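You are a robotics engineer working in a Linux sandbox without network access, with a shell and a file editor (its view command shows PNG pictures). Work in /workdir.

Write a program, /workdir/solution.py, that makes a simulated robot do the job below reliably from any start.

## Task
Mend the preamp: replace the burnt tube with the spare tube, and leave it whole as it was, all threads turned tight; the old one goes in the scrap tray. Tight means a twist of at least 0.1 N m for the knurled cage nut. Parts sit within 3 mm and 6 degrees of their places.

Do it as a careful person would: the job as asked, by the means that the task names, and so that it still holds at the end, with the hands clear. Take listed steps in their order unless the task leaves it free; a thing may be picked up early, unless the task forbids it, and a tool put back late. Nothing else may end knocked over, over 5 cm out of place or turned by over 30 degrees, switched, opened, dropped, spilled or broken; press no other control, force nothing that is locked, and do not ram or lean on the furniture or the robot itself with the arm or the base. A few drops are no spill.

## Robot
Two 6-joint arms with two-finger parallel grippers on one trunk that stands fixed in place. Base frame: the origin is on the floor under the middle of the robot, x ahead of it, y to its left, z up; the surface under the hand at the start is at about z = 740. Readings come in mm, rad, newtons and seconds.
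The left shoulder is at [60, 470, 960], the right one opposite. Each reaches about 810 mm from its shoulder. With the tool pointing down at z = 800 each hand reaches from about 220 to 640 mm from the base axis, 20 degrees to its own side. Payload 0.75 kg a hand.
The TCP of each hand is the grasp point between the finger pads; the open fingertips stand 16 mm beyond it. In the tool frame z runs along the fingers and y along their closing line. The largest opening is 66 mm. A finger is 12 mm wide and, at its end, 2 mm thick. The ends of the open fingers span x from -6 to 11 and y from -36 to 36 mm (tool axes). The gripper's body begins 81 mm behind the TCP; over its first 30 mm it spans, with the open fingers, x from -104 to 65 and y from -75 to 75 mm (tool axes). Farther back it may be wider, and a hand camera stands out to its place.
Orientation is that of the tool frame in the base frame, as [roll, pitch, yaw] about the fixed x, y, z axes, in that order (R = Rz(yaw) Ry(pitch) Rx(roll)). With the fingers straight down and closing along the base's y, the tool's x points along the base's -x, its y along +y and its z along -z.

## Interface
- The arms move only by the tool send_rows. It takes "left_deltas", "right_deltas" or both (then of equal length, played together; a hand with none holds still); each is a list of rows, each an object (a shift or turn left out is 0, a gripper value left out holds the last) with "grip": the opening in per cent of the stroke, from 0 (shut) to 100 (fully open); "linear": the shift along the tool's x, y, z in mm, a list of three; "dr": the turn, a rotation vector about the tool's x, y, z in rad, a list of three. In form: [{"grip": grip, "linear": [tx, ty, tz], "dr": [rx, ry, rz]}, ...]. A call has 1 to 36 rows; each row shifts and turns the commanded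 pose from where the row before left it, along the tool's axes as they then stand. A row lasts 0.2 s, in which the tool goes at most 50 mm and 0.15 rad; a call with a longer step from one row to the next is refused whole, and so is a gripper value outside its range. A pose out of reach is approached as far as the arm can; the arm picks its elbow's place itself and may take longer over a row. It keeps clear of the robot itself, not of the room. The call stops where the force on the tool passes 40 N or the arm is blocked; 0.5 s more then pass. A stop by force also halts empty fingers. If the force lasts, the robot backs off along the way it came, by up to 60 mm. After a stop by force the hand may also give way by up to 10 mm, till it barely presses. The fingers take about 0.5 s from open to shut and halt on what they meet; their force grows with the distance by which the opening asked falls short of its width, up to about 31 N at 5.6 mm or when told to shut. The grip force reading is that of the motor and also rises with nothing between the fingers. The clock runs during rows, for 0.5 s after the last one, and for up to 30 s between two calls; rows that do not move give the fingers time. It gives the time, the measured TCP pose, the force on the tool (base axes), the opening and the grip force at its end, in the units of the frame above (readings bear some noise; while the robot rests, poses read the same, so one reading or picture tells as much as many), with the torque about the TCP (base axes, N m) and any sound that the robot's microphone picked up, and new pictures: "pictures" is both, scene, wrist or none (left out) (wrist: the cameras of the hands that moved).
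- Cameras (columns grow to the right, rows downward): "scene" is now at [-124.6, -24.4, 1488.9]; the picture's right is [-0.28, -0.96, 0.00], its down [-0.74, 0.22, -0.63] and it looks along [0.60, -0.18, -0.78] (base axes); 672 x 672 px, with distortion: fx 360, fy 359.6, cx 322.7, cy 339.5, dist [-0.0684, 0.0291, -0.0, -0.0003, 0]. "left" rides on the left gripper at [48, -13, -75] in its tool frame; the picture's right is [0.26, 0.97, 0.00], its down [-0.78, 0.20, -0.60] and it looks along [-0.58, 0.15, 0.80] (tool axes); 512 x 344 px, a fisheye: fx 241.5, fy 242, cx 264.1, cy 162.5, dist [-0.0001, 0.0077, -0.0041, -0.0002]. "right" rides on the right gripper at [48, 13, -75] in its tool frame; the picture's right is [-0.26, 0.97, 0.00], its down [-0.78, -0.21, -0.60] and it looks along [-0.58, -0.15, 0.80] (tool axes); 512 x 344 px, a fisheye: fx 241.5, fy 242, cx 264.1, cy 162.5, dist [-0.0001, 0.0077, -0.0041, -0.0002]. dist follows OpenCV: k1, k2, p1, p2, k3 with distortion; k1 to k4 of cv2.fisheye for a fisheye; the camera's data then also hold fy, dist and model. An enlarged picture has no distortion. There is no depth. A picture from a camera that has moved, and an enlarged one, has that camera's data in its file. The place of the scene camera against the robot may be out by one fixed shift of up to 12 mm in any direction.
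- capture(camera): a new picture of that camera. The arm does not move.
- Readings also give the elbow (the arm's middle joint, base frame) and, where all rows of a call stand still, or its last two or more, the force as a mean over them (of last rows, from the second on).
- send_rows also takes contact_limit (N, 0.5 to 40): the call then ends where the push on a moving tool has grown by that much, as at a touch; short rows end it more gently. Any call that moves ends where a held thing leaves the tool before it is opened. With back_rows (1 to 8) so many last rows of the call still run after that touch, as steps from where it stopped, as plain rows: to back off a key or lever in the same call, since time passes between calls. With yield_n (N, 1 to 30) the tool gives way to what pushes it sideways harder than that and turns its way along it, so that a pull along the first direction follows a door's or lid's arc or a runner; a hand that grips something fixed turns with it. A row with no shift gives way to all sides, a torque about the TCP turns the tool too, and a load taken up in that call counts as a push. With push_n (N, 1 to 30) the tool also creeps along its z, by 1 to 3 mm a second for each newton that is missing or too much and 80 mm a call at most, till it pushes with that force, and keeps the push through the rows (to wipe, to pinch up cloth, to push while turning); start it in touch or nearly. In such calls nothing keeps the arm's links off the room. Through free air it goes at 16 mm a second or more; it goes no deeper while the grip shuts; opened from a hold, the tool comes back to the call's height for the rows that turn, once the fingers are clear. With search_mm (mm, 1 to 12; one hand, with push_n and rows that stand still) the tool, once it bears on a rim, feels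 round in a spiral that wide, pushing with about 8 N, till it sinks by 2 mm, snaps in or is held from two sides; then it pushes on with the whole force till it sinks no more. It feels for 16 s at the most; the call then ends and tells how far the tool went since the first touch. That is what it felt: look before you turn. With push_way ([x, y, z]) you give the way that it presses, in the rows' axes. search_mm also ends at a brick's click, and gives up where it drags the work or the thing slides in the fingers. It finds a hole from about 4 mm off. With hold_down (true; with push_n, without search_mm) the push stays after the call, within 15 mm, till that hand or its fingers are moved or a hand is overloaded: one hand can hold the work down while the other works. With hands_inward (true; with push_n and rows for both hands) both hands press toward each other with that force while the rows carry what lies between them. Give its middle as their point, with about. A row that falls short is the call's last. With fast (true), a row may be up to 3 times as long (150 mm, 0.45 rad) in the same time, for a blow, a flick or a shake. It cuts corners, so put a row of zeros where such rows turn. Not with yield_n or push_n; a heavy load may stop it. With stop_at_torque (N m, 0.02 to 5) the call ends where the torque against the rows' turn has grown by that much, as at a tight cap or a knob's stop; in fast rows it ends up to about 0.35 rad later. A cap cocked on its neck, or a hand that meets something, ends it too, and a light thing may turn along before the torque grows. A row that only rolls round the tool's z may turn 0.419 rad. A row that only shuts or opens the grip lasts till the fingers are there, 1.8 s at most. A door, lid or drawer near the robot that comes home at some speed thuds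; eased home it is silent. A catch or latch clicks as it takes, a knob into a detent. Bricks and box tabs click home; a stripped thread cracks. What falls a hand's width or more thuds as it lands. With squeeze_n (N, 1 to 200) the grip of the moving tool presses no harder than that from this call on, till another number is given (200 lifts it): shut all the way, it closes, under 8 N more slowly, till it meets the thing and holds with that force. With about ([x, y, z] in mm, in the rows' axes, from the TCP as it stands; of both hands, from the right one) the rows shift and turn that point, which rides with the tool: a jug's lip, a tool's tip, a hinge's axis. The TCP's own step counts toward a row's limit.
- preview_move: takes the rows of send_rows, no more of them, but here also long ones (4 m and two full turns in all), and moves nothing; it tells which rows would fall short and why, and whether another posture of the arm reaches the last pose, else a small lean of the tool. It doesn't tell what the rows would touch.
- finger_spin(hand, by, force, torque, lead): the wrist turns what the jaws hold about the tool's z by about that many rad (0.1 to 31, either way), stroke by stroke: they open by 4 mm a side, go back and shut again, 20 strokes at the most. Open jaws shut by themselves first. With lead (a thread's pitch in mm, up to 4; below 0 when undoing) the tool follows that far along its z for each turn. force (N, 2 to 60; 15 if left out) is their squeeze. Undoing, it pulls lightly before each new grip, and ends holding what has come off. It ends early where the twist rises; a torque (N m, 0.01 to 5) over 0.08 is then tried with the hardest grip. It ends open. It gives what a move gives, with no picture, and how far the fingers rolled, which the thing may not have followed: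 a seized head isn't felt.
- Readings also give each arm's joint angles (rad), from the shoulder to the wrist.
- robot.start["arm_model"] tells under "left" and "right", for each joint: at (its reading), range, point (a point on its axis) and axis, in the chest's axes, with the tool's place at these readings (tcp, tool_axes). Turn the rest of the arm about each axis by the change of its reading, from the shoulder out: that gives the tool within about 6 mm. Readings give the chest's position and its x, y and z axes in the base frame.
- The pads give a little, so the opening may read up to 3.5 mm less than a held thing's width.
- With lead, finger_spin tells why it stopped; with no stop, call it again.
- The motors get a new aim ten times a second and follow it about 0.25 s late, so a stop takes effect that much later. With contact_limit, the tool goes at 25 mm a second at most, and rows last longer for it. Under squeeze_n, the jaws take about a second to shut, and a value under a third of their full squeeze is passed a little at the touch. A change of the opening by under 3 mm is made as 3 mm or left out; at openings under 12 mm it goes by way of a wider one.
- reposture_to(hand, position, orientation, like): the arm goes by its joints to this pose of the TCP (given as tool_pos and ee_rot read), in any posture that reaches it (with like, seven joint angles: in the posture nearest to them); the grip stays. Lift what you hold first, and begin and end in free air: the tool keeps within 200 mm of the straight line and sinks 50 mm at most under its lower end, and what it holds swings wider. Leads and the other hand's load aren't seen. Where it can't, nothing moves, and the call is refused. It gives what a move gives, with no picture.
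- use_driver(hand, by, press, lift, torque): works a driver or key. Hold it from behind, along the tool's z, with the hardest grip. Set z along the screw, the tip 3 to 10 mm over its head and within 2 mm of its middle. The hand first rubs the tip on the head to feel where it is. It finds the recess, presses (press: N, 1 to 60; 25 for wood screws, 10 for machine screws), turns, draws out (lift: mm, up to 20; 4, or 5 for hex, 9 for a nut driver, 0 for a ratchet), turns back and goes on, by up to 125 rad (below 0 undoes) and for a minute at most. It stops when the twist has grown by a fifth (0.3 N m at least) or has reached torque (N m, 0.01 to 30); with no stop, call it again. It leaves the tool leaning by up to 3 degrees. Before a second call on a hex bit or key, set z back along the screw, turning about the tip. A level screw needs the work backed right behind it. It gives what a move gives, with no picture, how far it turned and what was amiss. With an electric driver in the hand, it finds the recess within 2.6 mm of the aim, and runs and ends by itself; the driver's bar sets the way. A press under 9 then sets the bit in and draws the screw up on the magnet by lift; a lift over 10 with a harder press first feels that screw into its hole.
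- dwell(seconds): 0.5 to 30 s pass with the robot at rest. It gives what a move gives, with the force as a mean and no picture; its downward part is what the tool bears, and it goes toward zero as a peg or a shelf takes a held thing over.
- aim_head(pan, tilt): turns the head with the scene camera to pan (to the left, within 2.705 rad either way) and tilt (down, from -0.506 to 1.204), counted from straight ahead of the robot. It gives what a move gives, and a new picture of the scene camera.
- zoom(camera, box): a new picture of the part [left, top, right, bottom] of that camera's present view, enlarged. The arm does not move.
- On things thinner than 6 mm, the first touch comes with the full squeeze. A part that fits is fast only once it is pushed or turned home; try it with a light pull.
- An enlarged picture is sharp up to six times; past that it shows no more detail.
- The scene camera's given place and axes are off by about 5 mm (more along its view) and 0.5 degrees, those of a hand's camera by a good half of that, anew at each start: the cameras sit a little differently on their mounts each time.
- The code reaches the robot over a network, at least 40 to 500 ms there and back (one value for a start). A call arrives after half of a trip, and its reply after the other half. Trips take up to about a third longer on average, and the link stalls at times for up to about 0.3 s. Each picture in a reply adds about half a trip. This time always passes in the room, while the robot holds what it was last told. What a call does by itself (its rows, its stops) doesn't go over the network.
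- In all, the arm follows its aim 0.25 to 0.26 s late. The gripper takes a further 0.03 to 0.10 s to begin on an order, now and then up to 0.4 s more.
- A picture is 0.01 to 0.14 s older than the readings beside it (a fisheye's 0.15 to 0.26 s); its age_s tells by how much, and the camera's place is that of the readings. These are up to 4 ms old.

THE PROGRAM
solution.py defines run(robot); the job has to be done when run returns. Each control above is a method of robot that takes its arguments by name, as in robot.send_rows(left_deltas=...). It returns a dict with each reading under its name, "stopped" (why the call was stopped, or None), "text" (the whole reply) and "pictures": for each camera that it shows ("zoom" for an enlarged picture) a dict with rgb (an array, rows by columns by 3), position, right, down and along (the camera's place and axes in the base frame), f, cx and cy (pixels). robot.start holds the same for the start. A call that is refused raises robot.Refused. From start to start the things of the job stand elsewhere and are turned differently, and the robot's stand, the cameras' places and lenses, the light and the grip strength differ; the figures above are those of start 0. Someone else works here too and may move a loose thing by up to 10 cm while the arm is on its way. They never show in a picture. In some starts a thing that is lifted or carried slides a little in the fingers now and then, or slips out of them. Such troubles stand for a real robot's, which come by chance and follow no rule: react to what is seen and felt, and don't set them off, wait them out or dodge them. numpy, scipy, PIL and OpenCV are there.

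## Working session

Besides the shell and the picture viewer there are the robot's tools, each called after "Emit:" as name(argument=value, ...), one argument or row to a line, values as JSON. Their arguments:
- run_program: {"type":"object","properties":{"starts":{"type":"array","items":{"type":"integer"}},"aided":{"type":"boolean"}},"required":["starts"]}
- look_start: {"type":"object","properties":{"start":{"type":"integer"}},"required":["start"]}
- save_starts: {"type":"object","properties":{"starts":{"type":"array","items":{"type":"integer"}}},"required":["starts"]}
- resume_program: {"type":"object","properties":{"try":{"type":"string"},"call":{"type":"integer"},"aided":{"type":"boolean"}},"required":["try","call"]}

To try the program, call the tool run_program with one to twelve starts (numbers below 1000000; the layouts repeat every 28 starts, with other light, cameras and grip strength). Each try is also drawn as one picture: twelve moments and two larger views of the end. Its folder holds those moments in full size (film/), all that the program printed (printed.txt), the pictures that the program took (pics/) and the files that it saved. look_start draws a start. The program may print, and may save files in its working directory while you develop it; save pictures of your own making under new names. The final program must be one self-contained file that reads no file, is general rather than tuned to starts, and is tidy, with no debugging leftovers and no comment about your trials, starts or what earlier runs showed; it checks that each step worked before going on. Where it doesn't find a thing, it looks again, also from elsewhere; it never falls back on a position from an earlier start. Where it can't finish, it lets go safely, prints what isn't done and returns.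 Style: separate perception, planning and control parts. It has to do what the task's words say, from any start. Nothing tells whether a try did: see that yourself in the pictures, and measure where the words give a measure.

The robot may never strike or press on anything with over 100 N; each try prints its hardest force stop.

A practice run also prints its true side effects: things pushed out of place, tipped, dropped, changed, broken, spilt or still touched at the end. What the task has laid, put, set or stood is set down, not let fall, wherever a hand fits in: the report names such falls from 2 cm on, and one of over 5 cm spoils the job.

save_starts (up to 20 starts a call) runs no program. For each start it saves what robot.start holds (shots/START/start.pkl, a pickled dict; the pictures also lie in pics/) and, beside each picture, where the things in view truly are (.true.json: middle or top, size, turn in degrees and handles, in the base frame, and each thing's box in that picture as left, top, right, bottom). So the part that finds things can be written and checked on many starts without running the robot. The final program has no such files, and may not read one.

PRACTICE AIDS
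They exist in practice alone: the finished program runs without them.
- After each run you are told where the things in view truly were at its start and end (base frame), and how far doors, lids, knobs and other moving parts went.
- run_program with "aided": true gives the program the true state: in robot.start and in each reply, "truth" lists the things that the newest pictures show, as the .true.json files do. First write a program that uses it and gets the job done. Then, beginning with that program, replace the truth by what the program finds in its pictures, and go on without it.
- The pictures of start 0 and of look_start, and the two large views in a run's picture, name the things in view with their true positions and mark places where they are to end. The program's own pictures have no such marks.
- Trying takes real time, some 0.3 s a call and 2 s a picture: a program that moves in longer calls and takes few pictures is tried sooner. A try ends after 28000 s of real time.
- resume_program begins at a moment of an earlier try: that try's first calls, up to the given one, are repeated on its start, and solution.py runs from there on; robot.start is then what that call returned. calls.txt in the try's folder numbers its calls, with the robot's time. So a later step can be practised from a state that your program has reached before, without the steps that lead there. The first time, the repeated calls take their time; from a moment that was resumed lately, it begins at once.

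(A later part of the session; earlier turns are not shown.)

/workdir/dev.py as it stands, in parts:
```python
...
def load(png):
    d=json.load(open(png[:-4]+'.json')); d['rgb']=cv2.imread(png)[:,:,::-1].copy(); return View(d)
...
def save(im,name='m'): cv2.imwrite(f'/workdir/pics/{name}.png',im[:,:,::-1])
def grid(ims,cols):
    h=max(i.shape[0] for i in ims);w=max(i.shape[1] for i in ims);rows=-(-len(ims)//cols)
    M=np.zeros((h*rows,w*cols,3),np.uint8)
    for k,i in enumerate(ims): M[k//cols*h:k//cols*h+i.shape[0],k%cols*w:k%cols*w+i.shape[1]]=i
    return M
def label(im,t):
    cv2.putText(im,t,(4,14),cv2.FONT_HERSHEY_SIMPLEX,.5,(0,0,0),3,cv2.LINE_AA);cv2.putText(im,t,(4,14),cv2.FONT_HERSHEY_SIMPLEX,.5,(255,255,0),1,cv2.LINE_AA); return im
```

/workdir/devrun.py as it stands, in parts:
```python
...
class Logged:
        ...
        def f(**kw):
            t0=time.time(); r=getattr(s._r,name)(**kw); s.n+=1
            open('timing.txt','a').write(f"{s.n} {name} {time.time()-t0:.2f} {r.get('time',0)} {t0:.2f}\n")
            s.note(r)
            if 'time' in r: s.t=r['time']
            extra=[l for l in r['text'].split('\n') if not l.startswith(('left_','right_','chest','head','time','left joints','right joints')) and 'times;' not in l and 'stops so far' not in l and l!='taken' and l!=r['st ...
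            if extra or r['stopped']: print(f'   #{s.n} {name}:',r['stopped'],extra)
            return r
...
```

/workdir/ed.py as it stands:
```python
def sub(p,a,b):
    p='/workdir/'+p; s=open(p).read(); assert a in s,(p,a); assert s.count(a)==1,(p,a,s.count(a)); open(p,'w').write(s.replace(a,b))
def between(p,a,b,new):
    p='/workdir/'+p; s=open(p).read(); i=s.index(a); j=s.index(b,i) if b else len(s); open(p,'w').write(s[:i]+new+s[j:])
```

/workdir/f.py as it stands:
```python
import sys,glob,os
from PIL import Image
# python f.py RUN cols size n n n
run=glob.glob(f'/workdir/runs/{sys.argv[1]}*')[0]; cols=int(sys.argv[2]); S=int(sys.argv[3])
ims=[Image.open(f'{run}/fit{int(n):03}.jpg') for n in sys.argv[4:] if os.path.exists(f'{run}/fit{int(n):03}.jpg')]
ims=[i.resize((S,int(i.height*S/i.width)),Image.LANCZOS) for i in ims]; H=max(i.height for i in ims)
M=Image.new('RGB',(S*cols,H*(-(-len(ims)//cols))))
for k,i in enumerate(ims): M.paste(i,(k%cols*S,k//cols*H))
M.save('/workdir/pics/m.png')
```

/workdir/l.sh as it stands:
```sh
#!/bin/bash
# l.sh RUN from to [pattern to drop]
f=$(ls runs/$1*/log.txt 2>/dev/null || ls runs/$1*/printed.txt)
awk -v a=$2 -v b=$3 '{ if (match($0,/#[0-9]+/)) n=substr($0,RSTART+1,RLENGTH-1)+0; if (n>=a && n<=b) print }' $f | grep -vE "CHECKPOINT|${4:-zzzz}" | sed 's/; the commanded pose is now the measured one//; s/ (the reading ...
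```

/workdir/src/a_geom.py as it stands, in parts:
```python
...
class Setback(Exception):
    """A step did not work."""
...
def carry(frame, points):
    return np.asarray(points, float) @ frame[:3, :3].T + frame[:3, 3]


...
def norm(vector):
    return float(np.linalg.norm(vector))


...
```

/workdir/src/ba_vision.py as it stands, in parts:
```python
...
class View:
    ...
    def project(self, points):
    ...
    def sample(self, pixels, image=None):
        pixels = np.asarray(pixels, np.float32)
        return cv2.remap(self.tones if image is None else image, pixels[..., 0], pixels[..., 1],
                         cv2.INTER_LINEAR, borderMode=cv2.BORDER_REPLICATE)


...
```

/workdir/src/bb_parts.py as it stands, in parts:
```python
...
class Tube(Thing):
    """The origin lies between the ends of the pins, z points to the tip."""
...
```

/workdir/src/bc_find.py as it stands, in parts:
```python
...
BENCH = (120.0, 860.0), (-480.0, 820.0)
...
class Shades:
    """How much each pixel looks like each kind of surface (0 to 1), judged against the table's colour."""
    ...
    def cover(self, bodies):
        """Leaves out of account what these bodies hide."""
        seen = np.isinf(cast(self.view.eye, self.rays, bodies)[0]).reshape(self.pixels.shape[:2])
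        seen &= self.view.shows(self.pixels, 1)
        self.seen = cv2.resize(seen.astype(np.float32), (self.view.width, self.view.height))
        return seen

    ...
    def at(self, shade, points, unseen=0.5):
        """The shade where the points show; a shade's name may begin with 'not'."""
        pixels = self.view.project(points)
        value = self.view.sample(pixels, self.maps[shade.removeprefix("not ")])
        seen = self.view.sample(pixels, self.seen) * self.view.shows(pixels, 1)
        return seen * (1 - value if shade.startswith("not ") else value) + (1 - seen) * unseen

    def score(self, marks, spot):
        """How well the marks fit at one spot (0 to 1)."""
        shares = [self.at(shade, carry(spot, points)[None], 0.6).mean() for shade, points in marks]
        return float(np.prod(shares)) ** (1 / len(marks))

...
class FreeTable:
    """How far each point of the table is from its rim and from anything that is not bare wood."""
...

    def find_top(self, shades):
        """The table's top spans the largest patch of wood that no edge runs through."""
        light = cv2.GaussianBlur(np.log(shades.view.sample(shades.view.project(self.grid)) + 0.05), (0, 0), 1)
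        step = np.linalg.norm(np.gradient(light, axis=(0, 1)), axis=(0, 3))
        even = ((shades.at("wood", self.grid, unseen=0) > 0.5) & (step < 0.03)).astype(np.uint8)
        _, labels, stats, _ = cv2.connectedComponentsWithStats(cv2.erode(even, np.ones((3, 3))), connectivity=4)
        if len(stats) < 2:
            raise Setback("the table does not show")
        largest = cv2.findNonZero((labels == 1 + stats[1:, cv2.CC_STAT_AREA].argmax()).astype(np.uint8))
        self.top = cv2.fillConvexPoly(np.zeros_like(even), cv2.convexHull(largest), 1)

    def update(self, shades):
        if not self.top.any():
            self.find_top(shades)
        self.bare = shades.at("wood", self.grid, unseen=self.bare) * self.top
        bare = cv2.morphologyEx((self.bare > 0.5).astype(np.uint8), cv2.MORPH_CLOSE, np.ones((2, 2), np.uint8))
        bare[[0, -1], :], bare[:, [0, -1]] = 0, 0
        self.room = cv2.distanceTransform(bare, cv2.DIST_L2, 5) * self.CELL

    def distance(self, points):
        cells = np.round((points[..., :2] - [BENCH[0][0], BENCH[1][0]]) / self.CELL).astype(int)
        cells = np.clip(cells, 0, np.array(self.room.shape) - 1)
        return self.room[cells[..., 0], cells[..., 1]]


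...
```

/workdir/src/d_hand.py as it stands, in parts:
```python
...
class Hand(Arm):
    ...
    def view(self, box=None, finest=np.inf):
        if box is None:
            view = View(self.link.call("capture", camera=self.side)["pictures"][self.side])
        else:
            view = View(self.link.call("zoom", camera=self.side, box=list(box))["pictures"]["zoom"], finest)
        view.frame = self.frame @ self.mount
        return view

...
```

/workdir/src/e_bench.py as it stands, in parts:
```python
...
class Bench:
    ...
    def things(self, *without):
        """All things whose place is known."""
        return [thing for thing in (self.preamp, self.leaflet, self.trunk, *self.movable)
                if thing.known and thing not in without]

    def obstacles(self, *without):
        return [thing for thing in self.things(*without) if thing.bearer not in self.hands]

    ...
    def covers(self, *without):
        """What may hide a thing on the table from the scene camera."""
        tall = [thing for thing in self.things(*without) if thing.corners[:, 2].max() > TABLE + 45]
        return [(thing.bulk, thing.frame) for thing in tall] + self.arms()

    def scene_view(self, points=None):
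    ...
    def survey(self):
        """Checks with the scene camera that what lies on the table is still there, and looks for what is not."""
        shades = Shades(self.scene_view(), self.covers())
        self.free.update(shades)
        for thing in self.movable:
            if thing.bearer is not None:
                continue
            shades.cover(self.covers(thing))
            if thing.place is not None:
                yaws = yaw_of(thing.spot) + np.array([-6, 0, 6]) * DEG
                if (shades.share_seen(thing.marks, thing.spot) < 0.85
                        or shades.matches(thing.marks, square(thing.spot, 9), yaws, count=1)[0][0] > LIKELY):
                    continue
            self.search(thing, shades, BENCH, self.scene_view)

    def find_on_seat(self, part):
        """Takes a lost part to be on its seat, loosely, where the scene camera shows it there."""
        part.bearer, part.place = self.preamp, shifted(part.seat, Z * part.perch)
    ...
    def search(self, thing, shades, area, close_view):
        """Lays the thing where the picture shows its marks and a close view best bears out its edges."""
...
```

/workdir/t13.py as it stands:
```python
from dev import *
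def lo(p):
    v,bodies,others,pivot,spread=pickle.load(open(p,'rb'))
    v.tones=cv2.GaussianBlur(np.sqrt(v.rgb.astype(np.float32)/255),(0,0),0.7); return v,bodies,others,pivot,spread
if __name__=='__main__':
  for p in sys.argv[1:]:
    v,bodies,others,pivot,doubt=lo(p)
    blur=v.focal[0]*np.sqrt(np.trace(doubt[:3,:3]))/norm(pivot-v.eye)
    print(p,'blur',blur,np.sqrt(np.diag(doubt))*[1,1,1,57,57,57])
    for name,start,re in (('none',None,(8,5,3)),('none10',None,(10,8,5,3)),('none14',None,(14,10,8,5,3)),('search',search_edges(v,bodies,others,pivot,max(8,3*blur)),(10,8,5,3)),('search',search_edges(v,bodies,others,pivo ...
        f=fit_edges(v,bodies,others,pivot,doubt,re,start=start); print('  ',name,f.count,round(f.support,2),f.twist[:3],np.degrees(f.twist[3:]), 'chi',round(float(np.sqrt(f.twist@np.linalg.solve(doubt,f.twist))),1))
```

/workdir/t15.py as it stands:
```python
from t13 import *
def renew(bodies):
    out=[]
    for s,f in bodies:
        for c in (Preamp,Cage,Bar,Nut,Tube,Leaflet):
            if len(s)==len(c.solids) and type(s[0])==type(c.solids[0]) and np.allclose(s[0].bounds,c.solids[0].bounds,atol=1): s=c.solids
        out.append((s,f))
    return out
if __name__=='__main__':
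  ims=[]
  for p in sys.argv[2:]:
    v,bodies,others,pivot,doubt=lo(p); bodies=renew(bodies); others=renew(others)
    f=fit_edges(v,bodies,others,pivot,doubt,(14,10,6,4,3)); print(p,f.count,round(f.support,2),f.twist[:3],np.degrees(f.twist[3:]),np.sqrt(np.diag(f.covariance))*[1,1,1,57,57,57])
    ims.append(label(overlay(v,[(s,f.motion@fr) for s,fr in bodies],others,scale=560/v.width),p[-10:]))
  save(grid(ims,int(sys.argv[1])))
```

```bash
cd /workdir; python f.py 034_start13 2 600 185 ; cp pics/m.png /tmp/a.png; python f.py 034_start31 2 600 191; python - <<'EOF'
from PIL import Image
a=Image.open('/tmp/a.png').crop((0,0,600,600)); b=Image.open('/workdir/pics/m.png').crop((0,0,600,600))
M=Image.new('RGB',(1200,600)); M.paste(a,(0,0)); M.paste(b,(600,0)); M.save('/workdir/pics/m.png')
EOF
sed -n '178,180p' runs/034_start13/calls.txt; sed -n '181,186p' runs/034_start31/calls.txt
```

```text
178 308.0 s send_rows
179 310.9 s send_rows
180 312.3 s send_rows
181 327.0 s send_rows
182 329.2 s send_rows
183 330.4 s dwell
184 330.6 s capture
185 333.3 s send_rows
186 334.8 s send_rows
```

View /workdir/pics/m.png

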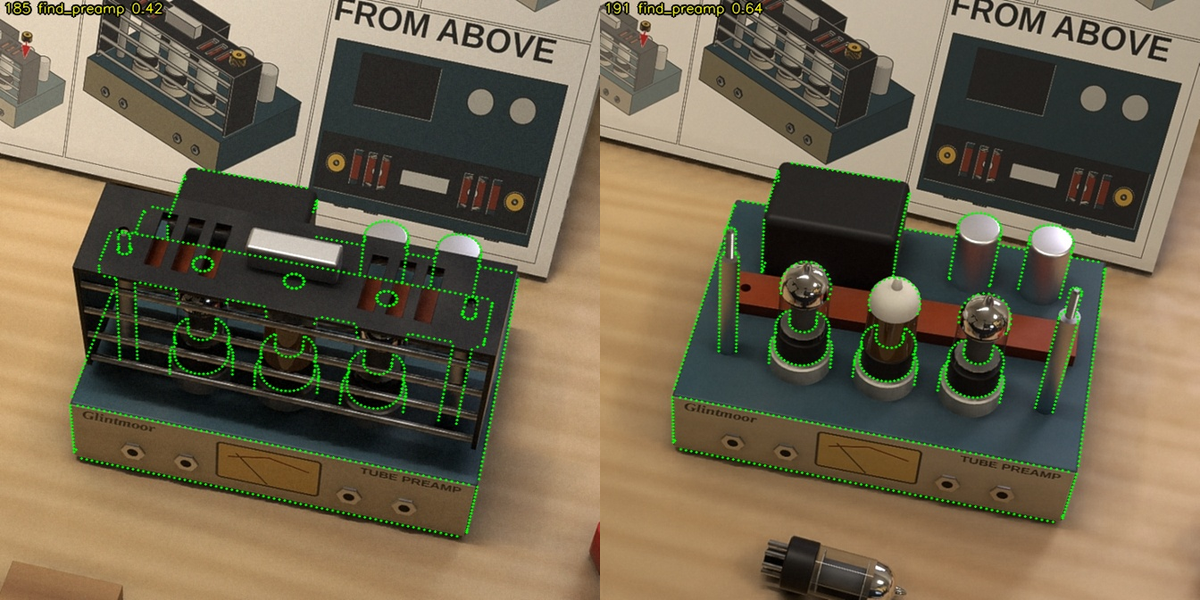

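```bash
cd /workdir
cat > t21.py <<'EOF'
from dev import *
import devrun,sys,types
sys.modules['dev'].__dict__.update(globals())
n,w,off=pickle.load(open('runs/034_start11/ck_087.pkl','rb'))
b=w.bench; f=b.free
v=b.wide
im=np.dstack([f.top*255,f.bare*255,np.clip(f.room*3,0,255)]).astype(np.uint8)[::-1,::-1]
v.tones=cv2.GaussianBlur(np.sqrt(v.rgb.astype(np.float32)/255),(0,0),0.7)
top=v.sample(v.project(f.grid),v.rgb)[::-1,::-1]
save(grid([cv2.resize(x,None,fx=2,fy=2) for x in (top,im)],2))
print([(t.name,t.middle) for t in b.things()])
EOF
python t21.py
```

```text
[('preamp', array([397.03,   5.01, 811.  ])), ('leaflet', array([671.1 ,  18.17, 872.5 ])), ('trunk', array([-62.5,   0. , 859. ])), ('scrap tray', array([ 427.55, -236.35,  753.  ])), ('tube stand', array([416.05, 203.73, 749.  ])), ('cage', array([358.53,   5.33, 841.25])), ('clamp bar', array([358.53,   5.33, 867.5 ])), ('right nut', array([358.26, -81.08, 927.62])), ('left nut', array([359.28,  93.33, 881.  ])), ('tube', array([358.14, -41.66, 830.5 ])), ('tube', array([358.53,   5.33, 830.5 ])), ('tube', array([358.93,  52.33, 830.5 ])), ('spare tube', array([254.55,  76.68, 753.62]))]
```

View /workdir/pics/m.png

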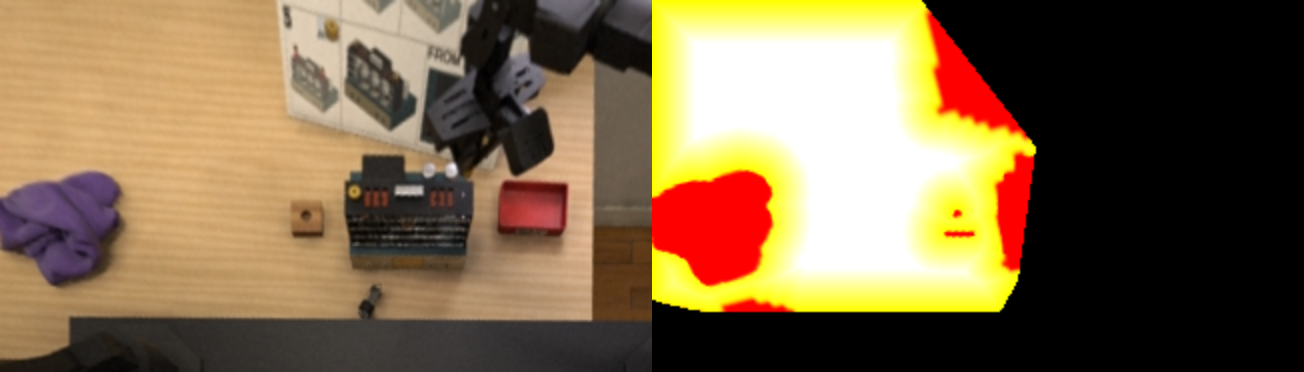

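```bash
cd /workdir; cat > /tmp/e.py <<'EOF'
import sys; sys.path.insert(0,'/workdir')
from ed import *
between('src/bc_find.py','    def find_top(self, shades):','        self.bare = shades.at("wood", self.grid, unseen=self.bare)','''    def cells(self, points):
        cells = np.round((points[..., :2] - [BENCH[0][0], BENCH[1][0]]) / self.CELL).astype(np.int32)
        return np.clip(cells, 0, np.array(self.room.shape, np.int32) - 1)

    def span(self, cells):
        return cv2.fillConvexPoly(np.zeros(self.room.shape, np.uint8), cv2.convexHull(cells[:, ::-1].astype(np.int32)), 1)

    def find_top(self, shades, footing):
        """The table's top spans the largest even patch of wood, the points that things stand on, and the patches between."""
        light = cv2.GaussianBlur(np.log(shades.view.sample(shades.view.project(self.grid)) + 0.05), (0, 0), 1)
        step = np.linalg.norm(np.gradient(light, axis=(0, 1)), axis=(0, 3))
        even = ((shades.at("wood", self.grid, unseen=0) > 0.5) & (step < 0.03)).astype(np.uint8)
        count, labels = cv2.connectedComponents(cv2.erode(even, np.ones((3, 3))), connectivity=4)
        if count < 2:
            raise Setback("the table does not show")
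        largest = 1 + np.bincount(labels.ravel())[1:].argmax()
        sure = np.vstack([np.argwhere(labels == largest), self.cells(footing)])
        within = np.flatnonzero(np.bincount(labels[(self.span(sure) > 0) & (labels > 0)]) > 20)
        self.top = self.span(np.vstack([sure, np.argwhere(np.isin(labels, within))]))

    def update(self, shades, footing):
        if not self.top.any():
            self.find_top(shades, footing)
''')
between('src/bc_find.py','''        cells = np.round((points[..., :2] - [BENCH[0][0], BENCH[1][0]]) / self.CELL).astype(int)''','        return self.room[cells','''        cells = self.cells(points)
''')
sub('src/e_bench.py','''        shades = Shades(self.scene_view(), self.covers())
        self.free.update(shades)
''','''        shades = Shades(self.scene_view(), self.covers())
''')
sub('src/e_bench.py','''            self.search(thing, shades, BENCH, self.scene_view)
''','''            self.search(thing, shades, BENCH, self.scene_view)
        shades.cover(self.covers())
        self.free.update(shades, np.vstack([thing.corners for thing in self.obstacles(self.trunk, self.leaflet)]))
''')
EOF
python /tmp/e.py; cat > t21.py <<'EOF'
from dev import *
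ims=[]
for r in sorted(glob.glob('runs/03[34]_start*')):
    cks=sorted(glob.glob(r+'/ck_*.pkl'))
    n,w,off=pickle.load(open(cks[1],'rb')); b=w.bench
    p=sorted(glob.glob(r+'/pics/*_scene.png'))
    v=b.wide; f=FreeTable()
    sh=Shades(v,b.covers()); f.update(sh,np.vstack([thing.corners for thing in b.obstacles(b.trunk, b.leaflet)]))
    top=v.sample(v.project(f.grid),v.rgb).copy()
    cv2.drawContours(top,cv2.findContours(f.top,cv2.RETR_LIST,cv2.CHAIN_APPROX_NONE)[0],-1,(0,255,0),1)
    ims.append(label(top[::-1,::-1].copy(),r[-8:]))
save(grid(ims,4))
EOF
python t21.py; W=150 ./l.sh 034_start8 505 580 "fit#|wind"
```

```text
 #505 t989 roll -5.60 -> -2.79 open 18.1 T -0.03 pos [443.26 23.75 898.03]
 #506 t990 press [0. 0. 3.] -> 13.8 open 18.1 F [-2.4 3.6 -8.6]
 #507 t994 roll 5.60 -> 2.79 open 18.1 T 0.00 pos [445.49 21.68 915.28]
 #508 t996 glide True miss [ 0.1 1.4 -3.6] [ 0.3 0.1 -0. ] F [ 23.9 -28.3 2.9]
 #510 t997 measure_hold True open 18.1 [right nut: est-true [ 0.9 -1.9 -1.1] tilt 7.7/7 yaw 113.6/7.0 true [453.0, 23.0, 900.0]]
 #518 t1008 settle [ 0.4 -0.8 0.6] [ 0. 0.1 -0. ]
 #519 t1010 glide True miss [ 1.7 -1.9 -3.2] [ 0.1 -0.1 -0.1] F [-19.1 21.6 0.3]
 #520 t1012 press [-0. -0. -6.5] -> 0.3 open 18.1 F [-15.4 17.6 11.8]
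 #521 send_rows: stopped in row 18 (left hand): the torque grew by the amount asked []
 #521 t1017 roll -5.60 -> -0.98 open 18.4 T -0.00 pos [442.62 25.86 896.74]
 #522 t1018 press [0. 0. 3.] -> 0.0 open 18.4 F [ 1. -3.1 -8.5]
 #523 t1020 press [0. 0. 4.5] -> 0.2 open 18.4 F [-11.3 11.1 -16.1]
 #524 t1021 glide True miss [-0.1 0. 0. ] [ 0.1 -0.1 -0.2] F [ 21.2 -23.7 6.6]
 #525 t1024 roll 3.78 -> 2.79 open 29.4 T 0.03 pos [442.71 28.47 891.84]
 #532 t1034 settle [1.2 0. 2.8] [0.4 0.2 0. ]
 #533 t1035 clasp open 18.1 sq 33.3 [right nut: est-true [ 3.2 -2.5 0.1] tilt 0.0/0 yaw -1.2/149.0 true [451.0, 24.0, 886.0]]
 #534 send_rows: stopped in row 8 (left hand): the torque grew by the amount asked []
 #534 t1039 roll -5.60 -> 0.99 open 18.4 T 0.12 pos [441.32 24.64 891.88]
 #554 t1072 roll 5.60 -> 2.79 open 29.3 T -0.02 pos [444.14 25.88 893.14]
 #559 t1079 settle [-0.6 0.1 0.2] [0.5 0.5 0.5]
 #560 t1081 clasp open 18.6 sq 33.2 [right nut: est-true [ 4.2 -2.5 0.2] tilt 0.0/0 yaw -1.2/-154.0 true [450.0, 24.0, 885.0]]
 #561 send_rows: stopped in row 14 (left hand): the torque grew by the amount asked []
 #561 t1085 roll -5.59 -> -1.03 open 18.4 T 0.10 pos [442.99 27.72 891.69]
 #570 t1102 roll 5.42 -> 2.80 open 28.9 T -0.02 pos [442.29 22.93 894.63]
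 #577 t1111 settle [1.2 0.3 0.4] [ 0.3 0.7 -0.1]
 #578 t1113 clasp open 18.1 sq 32.8 [right nut: est-true [ 8.2 -3.5 -0.7] tilt 0.0/0 yaw -1.2/79.0 true [446.0, 25.0, 885.0]]
 #579 t1118 roll -5.61 -> -2.79 open 18.2 T -0.08 pos [440.88 21.52 892.11]
 #580 t1122 roll 5.59 -> 2.80 open 29.3 T 0.01 pos [442.55 25.24 893.04]
```

View /workdir/pics/m.png

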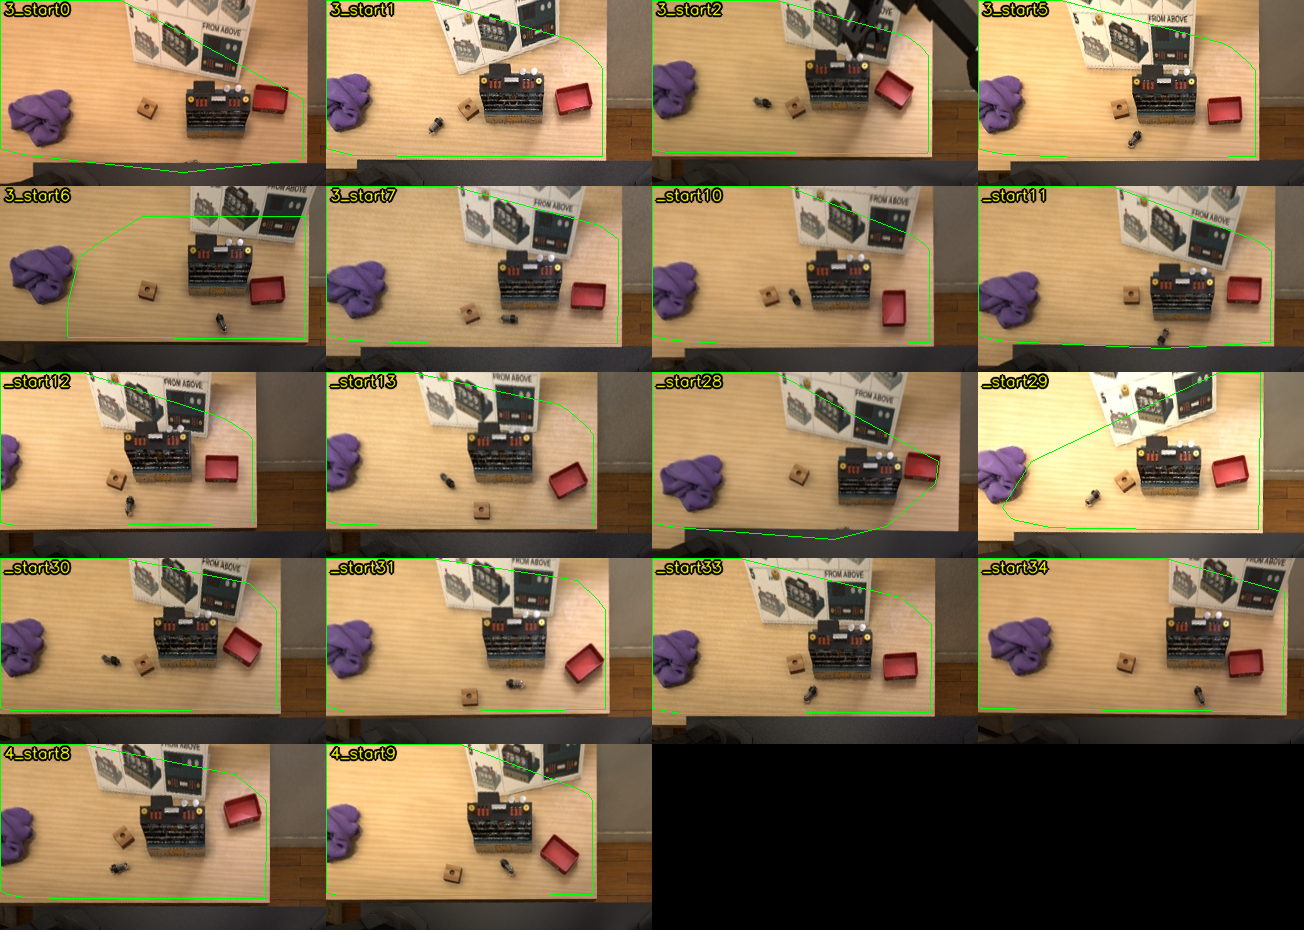

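```bash
cd /workdir; W=230 ./l.sh 034_start8 296 385 "fit#| go |plan_carry|wide"
```

```text
 #297 t597 measure_hold True open 23.0 [clamp bar: est-true [ 2.5 -1.4 -0.1] tilt 0.5/0 yaw -120.4/149.0 true [477.0, 462.0, 791.0]]
 #300 t606 measure_hold True open 23.0 [clamp bar: est-true [ 1.2 -2.6 -1.3] tilt 0.5/1 yaw -1.2/-92.0 true [456.0, 111.0, 912.0]]
 #302 t609 glide True miss [ 0.2 -0.6 0.3] [-0. 0.1 0. ] F [ 3.3 -3.5 5.1]
 #304 t611 measure_hold True open 23.0 [clamp bar: est-true [ 1.5 -2.4 -0.6] tilt 0.3/1 yaw -1.0/-92.0 true [455.0, 112.0, 893.0]]
 #310 t619 settle [-0.1 0.7 -0.4] [ 0.3 0.3 -0.1]
 #311 t621 glide True miss [-0.8 0.6 -7.2] [ 0.5 0.7 -0.2] F [ 4.9 -4.4 14. ]
 #312 send_rows: stopped in row 3 (left hand): it sank and bears again, or is held from two sides ['the left tool went since the first touch: [0.8, 0.9, -5.7]']
 #312 t626 feel_in open 23.0 pos [448.86 113.91 892.36]
 #313 t629 glide True miss [-0.7 -0.3 -9.9] [ 0.7 0.5 -0.8] F [ 1.7 0.8 18.4]
 #314 t630 press [-0. -0. -2.] -> 0.1 open 23.0 F [11.3 -9.5 17.6]
 #315 t632 press [-0. -0. -4.] -> 0.0 open 23.0 F [-1. 2. 15.5]
 #318 t635 measure_hold True open 23.0 [clamp bar: est-true [ 1.3 -2.1 0.1] tilt 6.7/6 yaw 0.7/-90.0 true [458.0, 112.0, 878.0]]
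 #319 t635 press_home False [ 2.7 0.3 10.7] [-6.8 -0.3 1.5]
 #320 t638 glide True miss [ 0.1 -0.3 5.1] [ 0.2 -0.5 -0.3] F [-18.6 15.8 -3.6]
 #322 t639 measure_hold True open 23.0 [clamp bar: est-true [ 1.8 -1.9 0.1] tilt 0.1/2 yaw -0.5/-91.0 true [455.0, 111.0, 889.0]]
 #326 t645 settle [-0.3 0. 0.3] [-0. 0. -0.3]
 #327 t647 glide True miss [-1.8 1.6 -7.9] [0.7 0.7 0. ] F [12.8 -9.7 17. ]
 #328 send_rows: stopped in row 3 (left hand): the force on the tool passed its limit at 40 N ['the left tool went since the first touch: [-0.8, 0.9, -0.4]']
 #328 t656 feel_in open 23.0 pos [448.52 111.06 897.91]
 #329 t657 glide True miss [ -3.9 2.6 -12.6] [ 1. 1.4 -0.2] F [ 16.3 -13.9 -0.2]
 #331 t658 measure_hold True open 23.0 [clamp bar: est-true [ 1.8 -2.5 -0.7] tilt 2.1/1 yaw -0.7/-91.0 true [459.0, 109.0, 907.0]]
 #335 t664 settle [ 0. -0.4 -0. ] [-0.1 -0.2 0. ]
 #336 t666 glide True miss [-1.8 1. -7.2] [0.5 0.5 0.1] F [12.4 -7.9 17.7]
 #337 send_rows: stopped in row 3 (left hand): it sank and bears again, or is held from two sides ['the left tool went since the first touch: [-2.8, 1.6, -17.5]']
 #337 t671 feel_in open 23.0 pos [446.67 112.65 880.83]
 #338 t673 glide True miss [-0.7 0.5 0. ] [0.4 0.3 0.1] F [ 13. -11.4 12.6]
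 #339 t674 press [-0. -0. -2.] -> -0.1 open 23.0 F [ 1.6 -2.3 10. ]
 #340 t676 press [-0. -0. -4.] -> 0.2 open 23.0 F [ 11.1 -10. 17.1]
 #343 t679 measure_hold True open 23.0 [clamp bar: est-true [ 2.3 -1.7 0.1] tilt 1.2/2 yaw -1.0/-92.0 true [454.0, 111.0, 868.0]]
 #344 t679 press_home True [-0.4 0.2 0.5] [-0.6 -1. -0.2]
 #346 t684 glide True miss [ 1.4 -1.3 2.2] [-0.3 -0.1 -0.2] F [-2.5 1.4 -8.5]
 #348 t685 measure_seat [-0.5 0.2 -0.1] [-0.3 -0.5 -0.1] [clamp bar: est-true [ 2.8 -1.9 -0.5] tilt 0.0/0 yaw -0.9/-91.0 true [454.0, 111.0, 868.0]]
===== fit cage
 #350 t685 search scrap tray True [scrap tray: est-true [1.2 0.9 0. ] tilt 0.0/0 yaw 106.1/-74.0 true [588.0, -146.0, 753.0]]
 #354 t694 locate True [cage: est-true [ 2.7 -2.2 0.2] tilt 0.0/0 yaw -89.8/180.0 true [476.0, 611.0, 790.0]]
 #355 t698 glide True miss [0.9 0.9 3.1] [ 0.2 0.1 -0.1] F [5.2 1.2 5. ]
 #357 t699 locate True [cage: est-true [ 2.8 -2.2 0.2] tilt 0.0/0 yaw -89.7/180.0 true [476.0, 611.0, 790.0]]
 #358 t702 glide True miss [0.9 0.7 0.8] [ 0.3 -0.3 0.1] F [1.9 0.1 7. ]
 #359 t703 settle [-0.5 0. 0.5] [0.1 0.4 0.1]
 #360 t704 clasp open 13.5 sq 33.0 [cage: est-true [ 2.8 -2.2 0.2] tilt 0.0/0 yaw -89.7/-180.0 true [476.0, 611.0, 790.0]]
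 #361 t707 glide True miss [ 3.3 0.8 -0.5] [ 0.1 -0.2 0.1] F [ -1.1 1.1 -10.9]
 #363 t708 measure_hold True open 13.5 [cage: est-true [ 2.4 -2.1 0.7] tilt 0.7/1 yaw -89.4/-180.0 true [473.0, 610.0, 837.0]]
 #366 t717 measure_hold True open 13.5 [cage: est-true [ 1.2 -2.2 0.7] tilt 0.5/0 yaw -0.8/-91.0 true [458.0, 113.0, 952.0]]
 #369 t721 settle [-0.2 -0.2 0.4] [ 0. -0.1 -0.3]
 #370 t725 glide True miss [ 0.1 1.9 -3.8] [ 0.4 0.3 -0.2] F [ 4.5 -2.6 4.4]
 #372 t726 measure_hold True open 13.5 [cage: est-true [ 1.3 -2.3 0.5] tilt 0.4/0 yaw -1.0/-92.0 true [455.0, 109.0, 859.0]]
 #377 t733 settle [0. 0.3 0.8] [ 0. -0.1 0.1]
 #378 t735 glide True miss [-0.8 0. -8.1] [ 0.5 0.4 -0.1] F [ 7.2 -3.1 15.7]
 #379 send_rows: stopped in row 3 (left hand): it sank and bears again, or is held from two sides ['the left tool went since the first touch: [-0.8, 0.4, -10.0]']
 #379 t739 feel_in open 13.5 pos [446.98 114.81 890.26]
 #380 t741 glide True miss [ 0. -0.2 -3.5] [ 0.4 0. -0.2] F [-18.4 12.9 -4.1]
 #381 t742 press [-0. -0. -4.] -> 3.3 open 13.5 F [ 6.8 -4.8 6.9]
 #382 t744 press [-0. -0. -6.] -> 0.1 open 13.5 F [ 7.2 -6.1 14.1]
 #385 t746 measure_hold True open 13.5 [cage: est-true [ 1.6 -2.5 -0.3] tilt 1.0/0 yaw -0.9/-91.0 true [454.0, 112.0, 842.0]]
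```

```bash
cd /workdir; W=170 ./l.sh 034_start8 484 505 "wide|plan_carry"; echo ...; W=150 ./l.sh 034_start8 534 556 "fit#"| awk 'NR%2==0'; echo ...;  W=150 ./l.sh 034_start8 580 704 "fit#|wind|settle"
```

```text
 #484 t948 glide True miss [ 0.4 -0.4 -1. ] [-0.2 -0.1 -0.1] F [-1.7 1.6 -8.5]
 fit#486 fitted n=54 s=0.67 [-0.1 -0.6 -1.3] [-0.7 0.4 0. ]
 #486 t949 measure_hold True open 18.1 [right nut: est-true [ 2. -1.4 -1. ] tilt 0.8/0 yaw -119.7/134.0 true [330.0, 162.0, 792.0]]
 #488 t961 go left [445. 24. 929.] miss [-1. -2.3 3.7] [-0.4 -0.3 0. ] q [ 0.85 0.83 0.72 -0.01 1.42 2.79]
 fit#490 fitted n=49 s=0.48 [ 0.1 0. -0.1] [-0.3 0.3 -0.1]
 #490 t962 measure_hold True open 18.1 [right nut: est-true [ 1.2 -2. -0.5] tilt 8.8/9 yaw 113.8/8.0 true [455.0, 26.0, 914.0]]
 fit#491 register n=188 s=0.79 [-2. 0.3 -0.6] [-0. 0.1 -0.2]
 #492 t966 glide True miss [-0.2 -1.1 1. ] [-0.1 -0.1 -0.4] F [-19.6 22.9 -3.5]
 fit#494 fitted n=52 s=0.86 [-0.1 0.1 -0.1] [-0.3 -0.2 0. ]
 #494 t967 measure_hold True open 18.1 [right nut: est-true [ 0.9 -2. -0.2] tilt 7.2/7 yaw 114.0/8.0 true [453.0, 25.0, 894.0]]
 fit#495 register n=171 s=0.78 [-0. 0. -0.] [-0. -0. 0.1]
 #502 t978 settle [-1. 1.1 0.3] [-0. 0.1 0.2]
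 #503 t980 glide True miss [-1.3 0.7 -3.9] [ 0.5 0.5 -0.2] F [ 16.9 -20.3 15.6]
 #504 t981 press [-0. -0. -5.] -> 0.0 open 18.1 F [ 2.3 -2.5 13.5]
 #505 t989 roll -5.60 -> -2.79 open 18.1 T -0.03 pos [443.26 23.75 898.03]
...
 #534 t1039 roll -5.60 -> 0.99 open 18.4 T 0.12 pos [441.32 24.64 891.88]
 #536 t1042 wind 0.60 T 0.099 open 18.2 sq 33.0 pos [441.26 24.53 891.73]
 #538 t1045 wind 0.20 T 0.043 open 18.1 sq 32.9 pos [441.33 24.57 891.89]
 #540 t1048 wind -0.20 T 0.092 open 18.1 sq 32.8 pos [441.41 24.62 891.88]
 #542 t1051 wind -0.60 T 0.097 open 18.2 sq 33.5 pos [441.45 24.66 891.96]
 #544 t1054 wind -1.00 T 0.119 open 18.2 sq 33.1 pos [441.48 24.56 891.92]
 #546 t1057 wind -1.40 T 0.037 open 18.4 sq 32.9 pos [441.56 24.63 891.77]
 #548 t1061 wind -1.80 T 0.072 open 18.4 sq 32.9 pos [441.69 24.48 891.59]
 #550 t1064 wind -2.20 T 0.019 open 18.4 sq 33.0 pos [441.69 24.43 891.35]
 #552 t1067 wind -2.60 T 0.005 open 18.2 sq 32.6 pos [441.6 24.33 891.21]
 #554 t1072 roll 5.60 -> 2.79 open 29.3 T -0.02 pos [444.14 25.88 893.14]
...
 #580 t1122 roll 5.59 -> 2.80 open 29.3 T 0.01 pos [442.55 25.24 893.04]
 #586 t1131 clasp open 18.2 sq 33.0 [right nut: est-true [ 4.2 1.5 -1.5] tilt 0.0/0 yaw -1.2/-103.0 true [450.0, 20.0, 885.0]]
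 #587 t1135 roll -5.60 -> -2.78 open 18.4 T -0.04 pos [440.59 20.19 894.03]
 #588 t1140 roll 5.58 -> 2.79 open 29.4 T -0.03 pos [443.8 22.76 893.48]
 #590 t1142 clasp open 18.2 sq 33.3 [right nut: est-true [ 3.2 2.5 -1.4] tilt 0.0/0 yaw -1.2/6.0 true [451.0, 19.0, 884.0]]
 #591 t1147 roll -5.61 -> -2.79 open 18.4 T -0.07 pos [438.56 20.51 893.43]
 #592 t1151 roll 5.59 -> 2.79 open 29.4 T 0.01 pos [441.64 21.59 894.06]
 #594 t1154 clasp open 18.2 sq 32.8 [right nut: est-true [ 4.2 2.5 -1.3] tilt 0.0/0 yaw -1.2/41.0 true [450.0, 19.0, 883.0]]
 #595 t1157 roll -2.27 -> 0.53 open 18.8 T -0.02 pos [442.06 19.25 893.8 ]
 #612 t1186 roll 5.48 -> 2.79 open 28.7 T -0.03 pos [440.22 23.89 890.65]
 #620 t1197 clasp open 18.2 sq 33.2 [right nut: est-true [ 6.2 2.5 -2. ] tilt 0.0/0 yaw -1.2/112.0 true [448.0, 19.0, 883.0]]
 #641 t1230 roll 1.00 -> -0.19 open 29.3 T 0.05 pos [441.27 23.22 892.41]
 #649 t1241 clasp open 18.2 sq 33.1 [right nut: est-true [ 6.2 1.5 -1. ] tilt 0.0/0 yaw -1.2/-94.0 true [448.0, 20.0, 882.0]]
 #653 t1249 roll 3.34 -> 2.79 open 29.3 T 0.13 pos [442.63 26.13 891.69]
 #656 t1254 clasp open 18.2 sq 33.5 [right nut: est-true [ 3.2 4.5 -2. ] tilt 0.0/0 yaw -1.2/42.0 true [451.0, 17.0, 883.0]]
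 #679 t1290 roll 1.00 -> -0.60 open 29.3 T 0.06 pos [440.41 25.14 893.11]
 #687 t1300 clasp open 18.6 sq 33.1 [right nut: est-true [ 6.2 2.5 -1. ] tilt 0.0/0 yaw -1.2/-153.0 true [448.0, 19.0, 882.0]]
 #691 t1309 roll 3.74 -> 2.78 open 28.7 T 0.06 pos [461.98 40.61 892.98]
Setback while trying to screw the right nut tight: the right nut is not between the fingers.
===== recover
 #701 t1327 go left [ 250. 550. 1080.] miss [-1.4 4.7 -0.3] [ 0.4 -0.8 1.5] q [-0.35 -0.48 1.95 -0.02 1.67 -0.42]
```

```bash
cd /workdir; W=150 ./l.sh 034_start29 622 636 "fit#"; echo; W=150 ./l.sh 034_start33 553 566 "fit#"; echo;  W=150 ./l.sh 034_start34 424 441 "fit#"; echo; W=190 ./l.sh 034_start33 252 292 "fit#|glide|wide"
```

```text
 #627 t1099 settle [0.1 0.3 1.6] [-0.4 0.3 -0. ]
 #628 t1100 glide True miss [ 1.4 0.6 -0.4] [ 0.2 -0.1 -0.2] F [-12.6 -16.3 -1.9]
 #629 t1102 press [-0. -0. -6.5] -> 0.5 open 18.7 F [11.7 13.5 20.3]
 #630 t1108 roll -5.60 -> -2.79 open 18.7 T -0.05 pos [403.35 -36.75 892.94]
 #631 send_rows: stopped in row 3 (right hand): the force on the tool passed its limit at 40 N []
 #631 t1109 press [0. 0. 3.] -> 4.9 open 18.0 F [15.2 18.1 10.7]
 #632 send_rows: stopped in row 3 (right hand): the force on the tool passed its limit at 40 N []
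 #632 t1110 press [0. 0. 3.] -> 1.3 open 18.0 F [ 2.4 0.9 -0.4]
 #633 t1112 press [0. 0. 4.5] -> 0.4 open 18.0 F [ -3.2 -3.7 -16.1]
 #634 t1113 glide True miss [-1.1 0.9 -6.3] [-0.4 0.2 0.3] F [-5.6 -9.3 -4.4]
 #635 t1117 roll 5.59 -> 2.79 open 29.2 T 0.05 pos [405.09 -36.68 895.1 ]

 #556 t909 settle [0.1 0.2 1. ] [-0. 0.1 -0.1]
 #557 t911 glide True miss [0.7 0.8 0.1] [-0. 0.1 0.4] F [ 9.4 13.4 12.5]
 #558 t912 press [-0. -0. -5.] -> -0.0 open 18.6 F [10.3 13.9 17.4]
 #559 t918 roll -5.60 -> -2.78 open 18.5 T -0.08 pos [413.02 -28.56 893.25]
 #560 t920 press [0. 0. 3.] -> -0.1 open 18.5 F [ 5.7 8. -15.6]
 #561 send_rows: stopped in row 3 (right hand): the force on the tool passed its limit at 40 N []
 #561 t921 press [0. 0. 4.5] -> 0.2 open 18.5 F [-8.7 -9.7 -4.7]
 #562 t922 glide True miss [ 0.1 0. -0.2] [-0.1 0.1 -0.1] F [2. 3.6 9.4]
 #563 t926 roll 5.58 -> 2.79 open 28.5 T 0.01 pos [411.57 -27.38 891.36]

 #424 t684 press [-0. -0. -5.] -> 0.0 open 18.0 F [ 0. 0.8 15.1]
 #425 send_rows: stopped in row 21 (left hand): the torque grew by the amount asked []
 #425 t691 roll -5.60 -> -1.59 open 18.4 T 0.01 pos [458.53 42.1 893.19]
 #426 t692 press [0. 0. 3.] -> -0.3 open 18.4 F [ 20.7 -23. -1.6]
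 #427 t694 press [0. 0. 4.5] -> 0.1 open 18.4 F [ 20.2 -21.1 -3.6]
 #428 t695 glide True miss [-0.4 0.1 0.1] [ 0.1 -0.1 -0.4] F [-17.2 18.1 3.7]
 #429 t698 roll 4.39 -> 2.79 open 29.2 T 0.04 pos [459.38 44.15 890.07]
 #436 t706 settle [-0.3 0.5 1.3] [ 0.5 0.3 -0.1]
 #437 t707 clasp open 18.0 sq 33.0 [left nut: est-true [1.9 0.1 0.1] tilt 0.0/0 yaw -1.3/-99.0 true [459.0, 49.0, 886.0]]
 #438 send_rows: stopped in row 8 (left hand): the force on the tool passed its limit at 40 N []
 #438 t710 roll -5.60 -> 1.21 open 18.4 T 0.04 pos [457.74 41.49 893.37]
 #439 t712 wind 1.02 T 0.056 open 18.4 sq 33.6 pos [457.64 41.64 893.42]
 #440 t713 wind 0.83 T 0.093 open 18.4 sq 32.8 pos [457.76 41.87 893.32]
 #441 t714 wind 0.63 T 0.039 open 18.0 sq 33.1 pos [457.66 42.3 893.31]

 #253 t442 locate False [spare tube: est-true [ 0.5 -0.5 -0.4] tilt 92.5/93 yaw 142.4/-137.0 true [298.0, 188.0, 754.0]]
Setback while trying to fit the spare tube: the spare tube is not where it was.
===== recover
 #254 t446 go left [ 250. 550. 1080.] miss [-0.1 1.5 -1. ] [-0.2 0.4 0.3] q [-0.4 -0.51 1.99 -0. 1.67 -0.48]
 #258 t449 find_preamp True [414.02 58.92 740. ] yaw -0.17 offset [ 6.97 -0.96 0. ] fix [-0.5 -1.5 14.5] [ 0.1 -0. -0. ]
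===== fit spare tube
 #261 t449 search spare tube True [spare tube: est-true [ 1.2 0.7 -0.4] tilt 92.5/93 yaw 140.8/-137.0 true [298.0, 188.0, 754.0]]
 #261 t449 plan_carry spare tube l 6.0: [295. 195. 761.] lean 15 az 176 camdn e2.2 r-0.5 -> [406. 59. 844.] lean 80 az 180 camup e1.7 r-1.8
 #261 t449 plan_carry spare tube l 8.9: [296. 195. 761.] lean 9 az -145 camdn e2.1 r-0.3 -> [614. 482. 761.] lean 3 az -120 camdn e1.1 r-0.0
 #263 t460 go left [296. 195. 816.] miss [ 0.7 -1.6 -2.7] [ 0.3 -0.2 -0.1] q [ 0.96 0.3 2.07 -0.22 0.79 0.36]
 #265 t461 locate True [spare tube: est-true [-0.3 0.4 -0.4] tilt 92.5/93 yaw 141.4/-137.0 true [298.0, 188.0, 754.0]]
 #268 t465 locate False [spare tube: est-true [-0.3 0.4 -0.4] tilt 92.5/93 yaw 141.4/-137.0 true [298.0, 188.0, 754.0]]
Setback while trying to fit the spare tube: the spare tube is not where it was.
===== recover
 #269 t469 go left [ 250. 550. 1080.] miss [ 0.4 4.7 -1. ] [-0.3 0.3 0.3] q [-0.38 -0.52 1.99 -0.01 1.67 -0.46]
 #273 t472 find_preamp True [414.09 58.9 740. ] yaw -0.18 offset [ 6.97 -0.96 0. ] fix [-0.2 -2. 14.7] [ 0.1 -0. -0. ]
===== fit spare tube
 #275 t472 search spare tube True [spare tube: est-true [ 1.4 0.7 -0.4] tilt 92.5/93 yaw 140.8/-137.0 true [298.0, 188.0, 754.0]]
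 #275 t472 plan_carry spare tube l 6.0: [296. 196. 761.] lean 13 az 141 camdn e2.3 r-0.1 -> [406. 59. 844.] lean 80 az 180 camup e1.7 r-1.8
 #275 t472 plan_carry spare tube l 8.9: [296. 195. 761.] lean 9 az -145 camdn e2.1 r-0.3 -> [614. 482. 761.] lean 3 az -120 camdn e1.1 r-0.0
 #277 t482 go left [296. 195. 816.] miss [-1.8 -1. 2.9] [ 0.1 -0.3 -0.6] q [ 0.95 0.32 2.06 -0.22 0.79 0.36]
 #279 t483 locate True [spare tube: est-true [ 0.2 -0.3 -0.4] tilt 92.5/93 yaw 142.2/-137.0 true [298.0, 188.0, 754.0]]
 #282 t486 locate True [spare tube: est-true [ 0.1 -0.3 -0.4] tilt 92.5/93 yaw 141.9/-137.0 true [298.0, 188.0, 754.0]]
 #285 t491 settle [-0.5 0.2 -0.6] [0.4 0.2 0.3]
 #286 t492 clasp open 24.8 sq 25.8 [spare tube: est-true [ 0.1 -0.3 -0.4] tilt 92.5/92 yaw 141.9/-135.0 true [298.0, 188.0, 754.0]]
 #289 t496 measure_hold True open 24.8 [spare tube: est-true [-0.2 -0.2 0.1] tilt 90.8/92 yaw 140.2/-134.0 true [297.0, 188.0, 798.0]]
 #290 t503 go left [614. 482. 806.] miss [ 0.4 -2.9 -0.5] [-0.1 0.2 -0.3] q [-0. 0.83 1.11 -0.06 1.16 1.02]
 #292 t504 measure_hold True open 24.6 [spare tube: est-true [-1.2 1.5 0.8] tilt 92.8/94 yaw -119.3/-45.0 true [614.0, 495.0, 797.0]]
```

```bash
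cd /workdir; grep -E "fit#(25[0-3]|265|268|279|282) " runs/034_start33/printed.txt; python f.py 034_start33 4 350 253 265 268 282; cat > t22.py <<'EOF'
from t15 import *
for p in sys.argv[1:]:
    v,bodies,others,pivot,doubt=lo(p); bodies=renew(bodies); others=renew(others)
    T=Tube('t',bodies[0][1]); sh=Shades(v,others[-1:])
    print(p,sh.table,[(s,round(float(sh.at(s,carry(T.spot,pts)[None],0.6).mean()),2)) for s,pts in T.marks],round(sh.score(T.marks,T.spot),2))
EOF
python t22.py runs/034_start33/fit{253,265,268,282}.pkl
```

```text
   fit#250 lay_by_picture n=88 s=0.57 [-0.4 -1.4  1.6] [-0.2 -0.3  1. ]
   fit#250 lay_by_picture n=88 s=0.57 [-8.4  2.6  1.6] [-0.3 -0.3  9. ]
   fit#250 register n=88 s=0.55 [-0.1  0.1  1.6] [-0.1 -0.1  0.1]
   fit#253 register n=111 s=0.57 [-0.6  0.4  0.9] [-0.1 -0.  -0.6]
   fit#265 lay_by_picture n=90 s=0.55 [-0.9 -1.   1. ] [-0.2 -0.2  1.2]
   fit#265 lay_by_picture n=88 s=0.56 [-9.5  3.4  2. ] [-0.1 -0.2  4.4]
   fit#265 register n=88 s=0.55 [ 0.1 -0.   1.7] [-0.1 -0.1  0.1]
   fit#268 register n=132 s=0.57 [ 0.2 -0.3  0.1] [-0.  -0.   0.3]
   fit#279 lay_by_picture n=88 s=0.57 [-1.2 -1.1  0.1] [-0.1 -0.1  1.3]
   fit#279 lay_by_picture n=88 s=0.57 [-9.2  0.9  0.1] [-0.1 -0.1  9.3]
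   fit#279 register n=88 s=0.57 [-0.   0.   0.1] [-0. -0.  0.]
   fit#282 register n=110 s=0.60 [-0.5  0.4  0.6] [-0.  -0.  -0.3]
runs/034_start33/fit253.pkl [131.99 104.01  70.83] [('dark', 0.31), ('dim', 0.98), ('not dark', 0.8), ('wood', 0.87)] 0.67
runs/034_start33/fit265.pkl [134.78 106.43  72.99] [('dark', 0.42), ('dim', 1.0), ('not dark', 0.89), ('wood', 0.9)] 0.76
runs/034_start33/fit268.pkl [126.5   99.77  67.53] [('dark', 0.29), ('dim', 0.98), ('not dark', 0.95), ('wood', 0.84)] 0.69
runs/034_start33/fit282.pkl [131.62 103.98  70.77] [('dark', 0.34), ('dim', 1.0), ('not dark', 0.8), ('wood', 0.86)] 0.69
```

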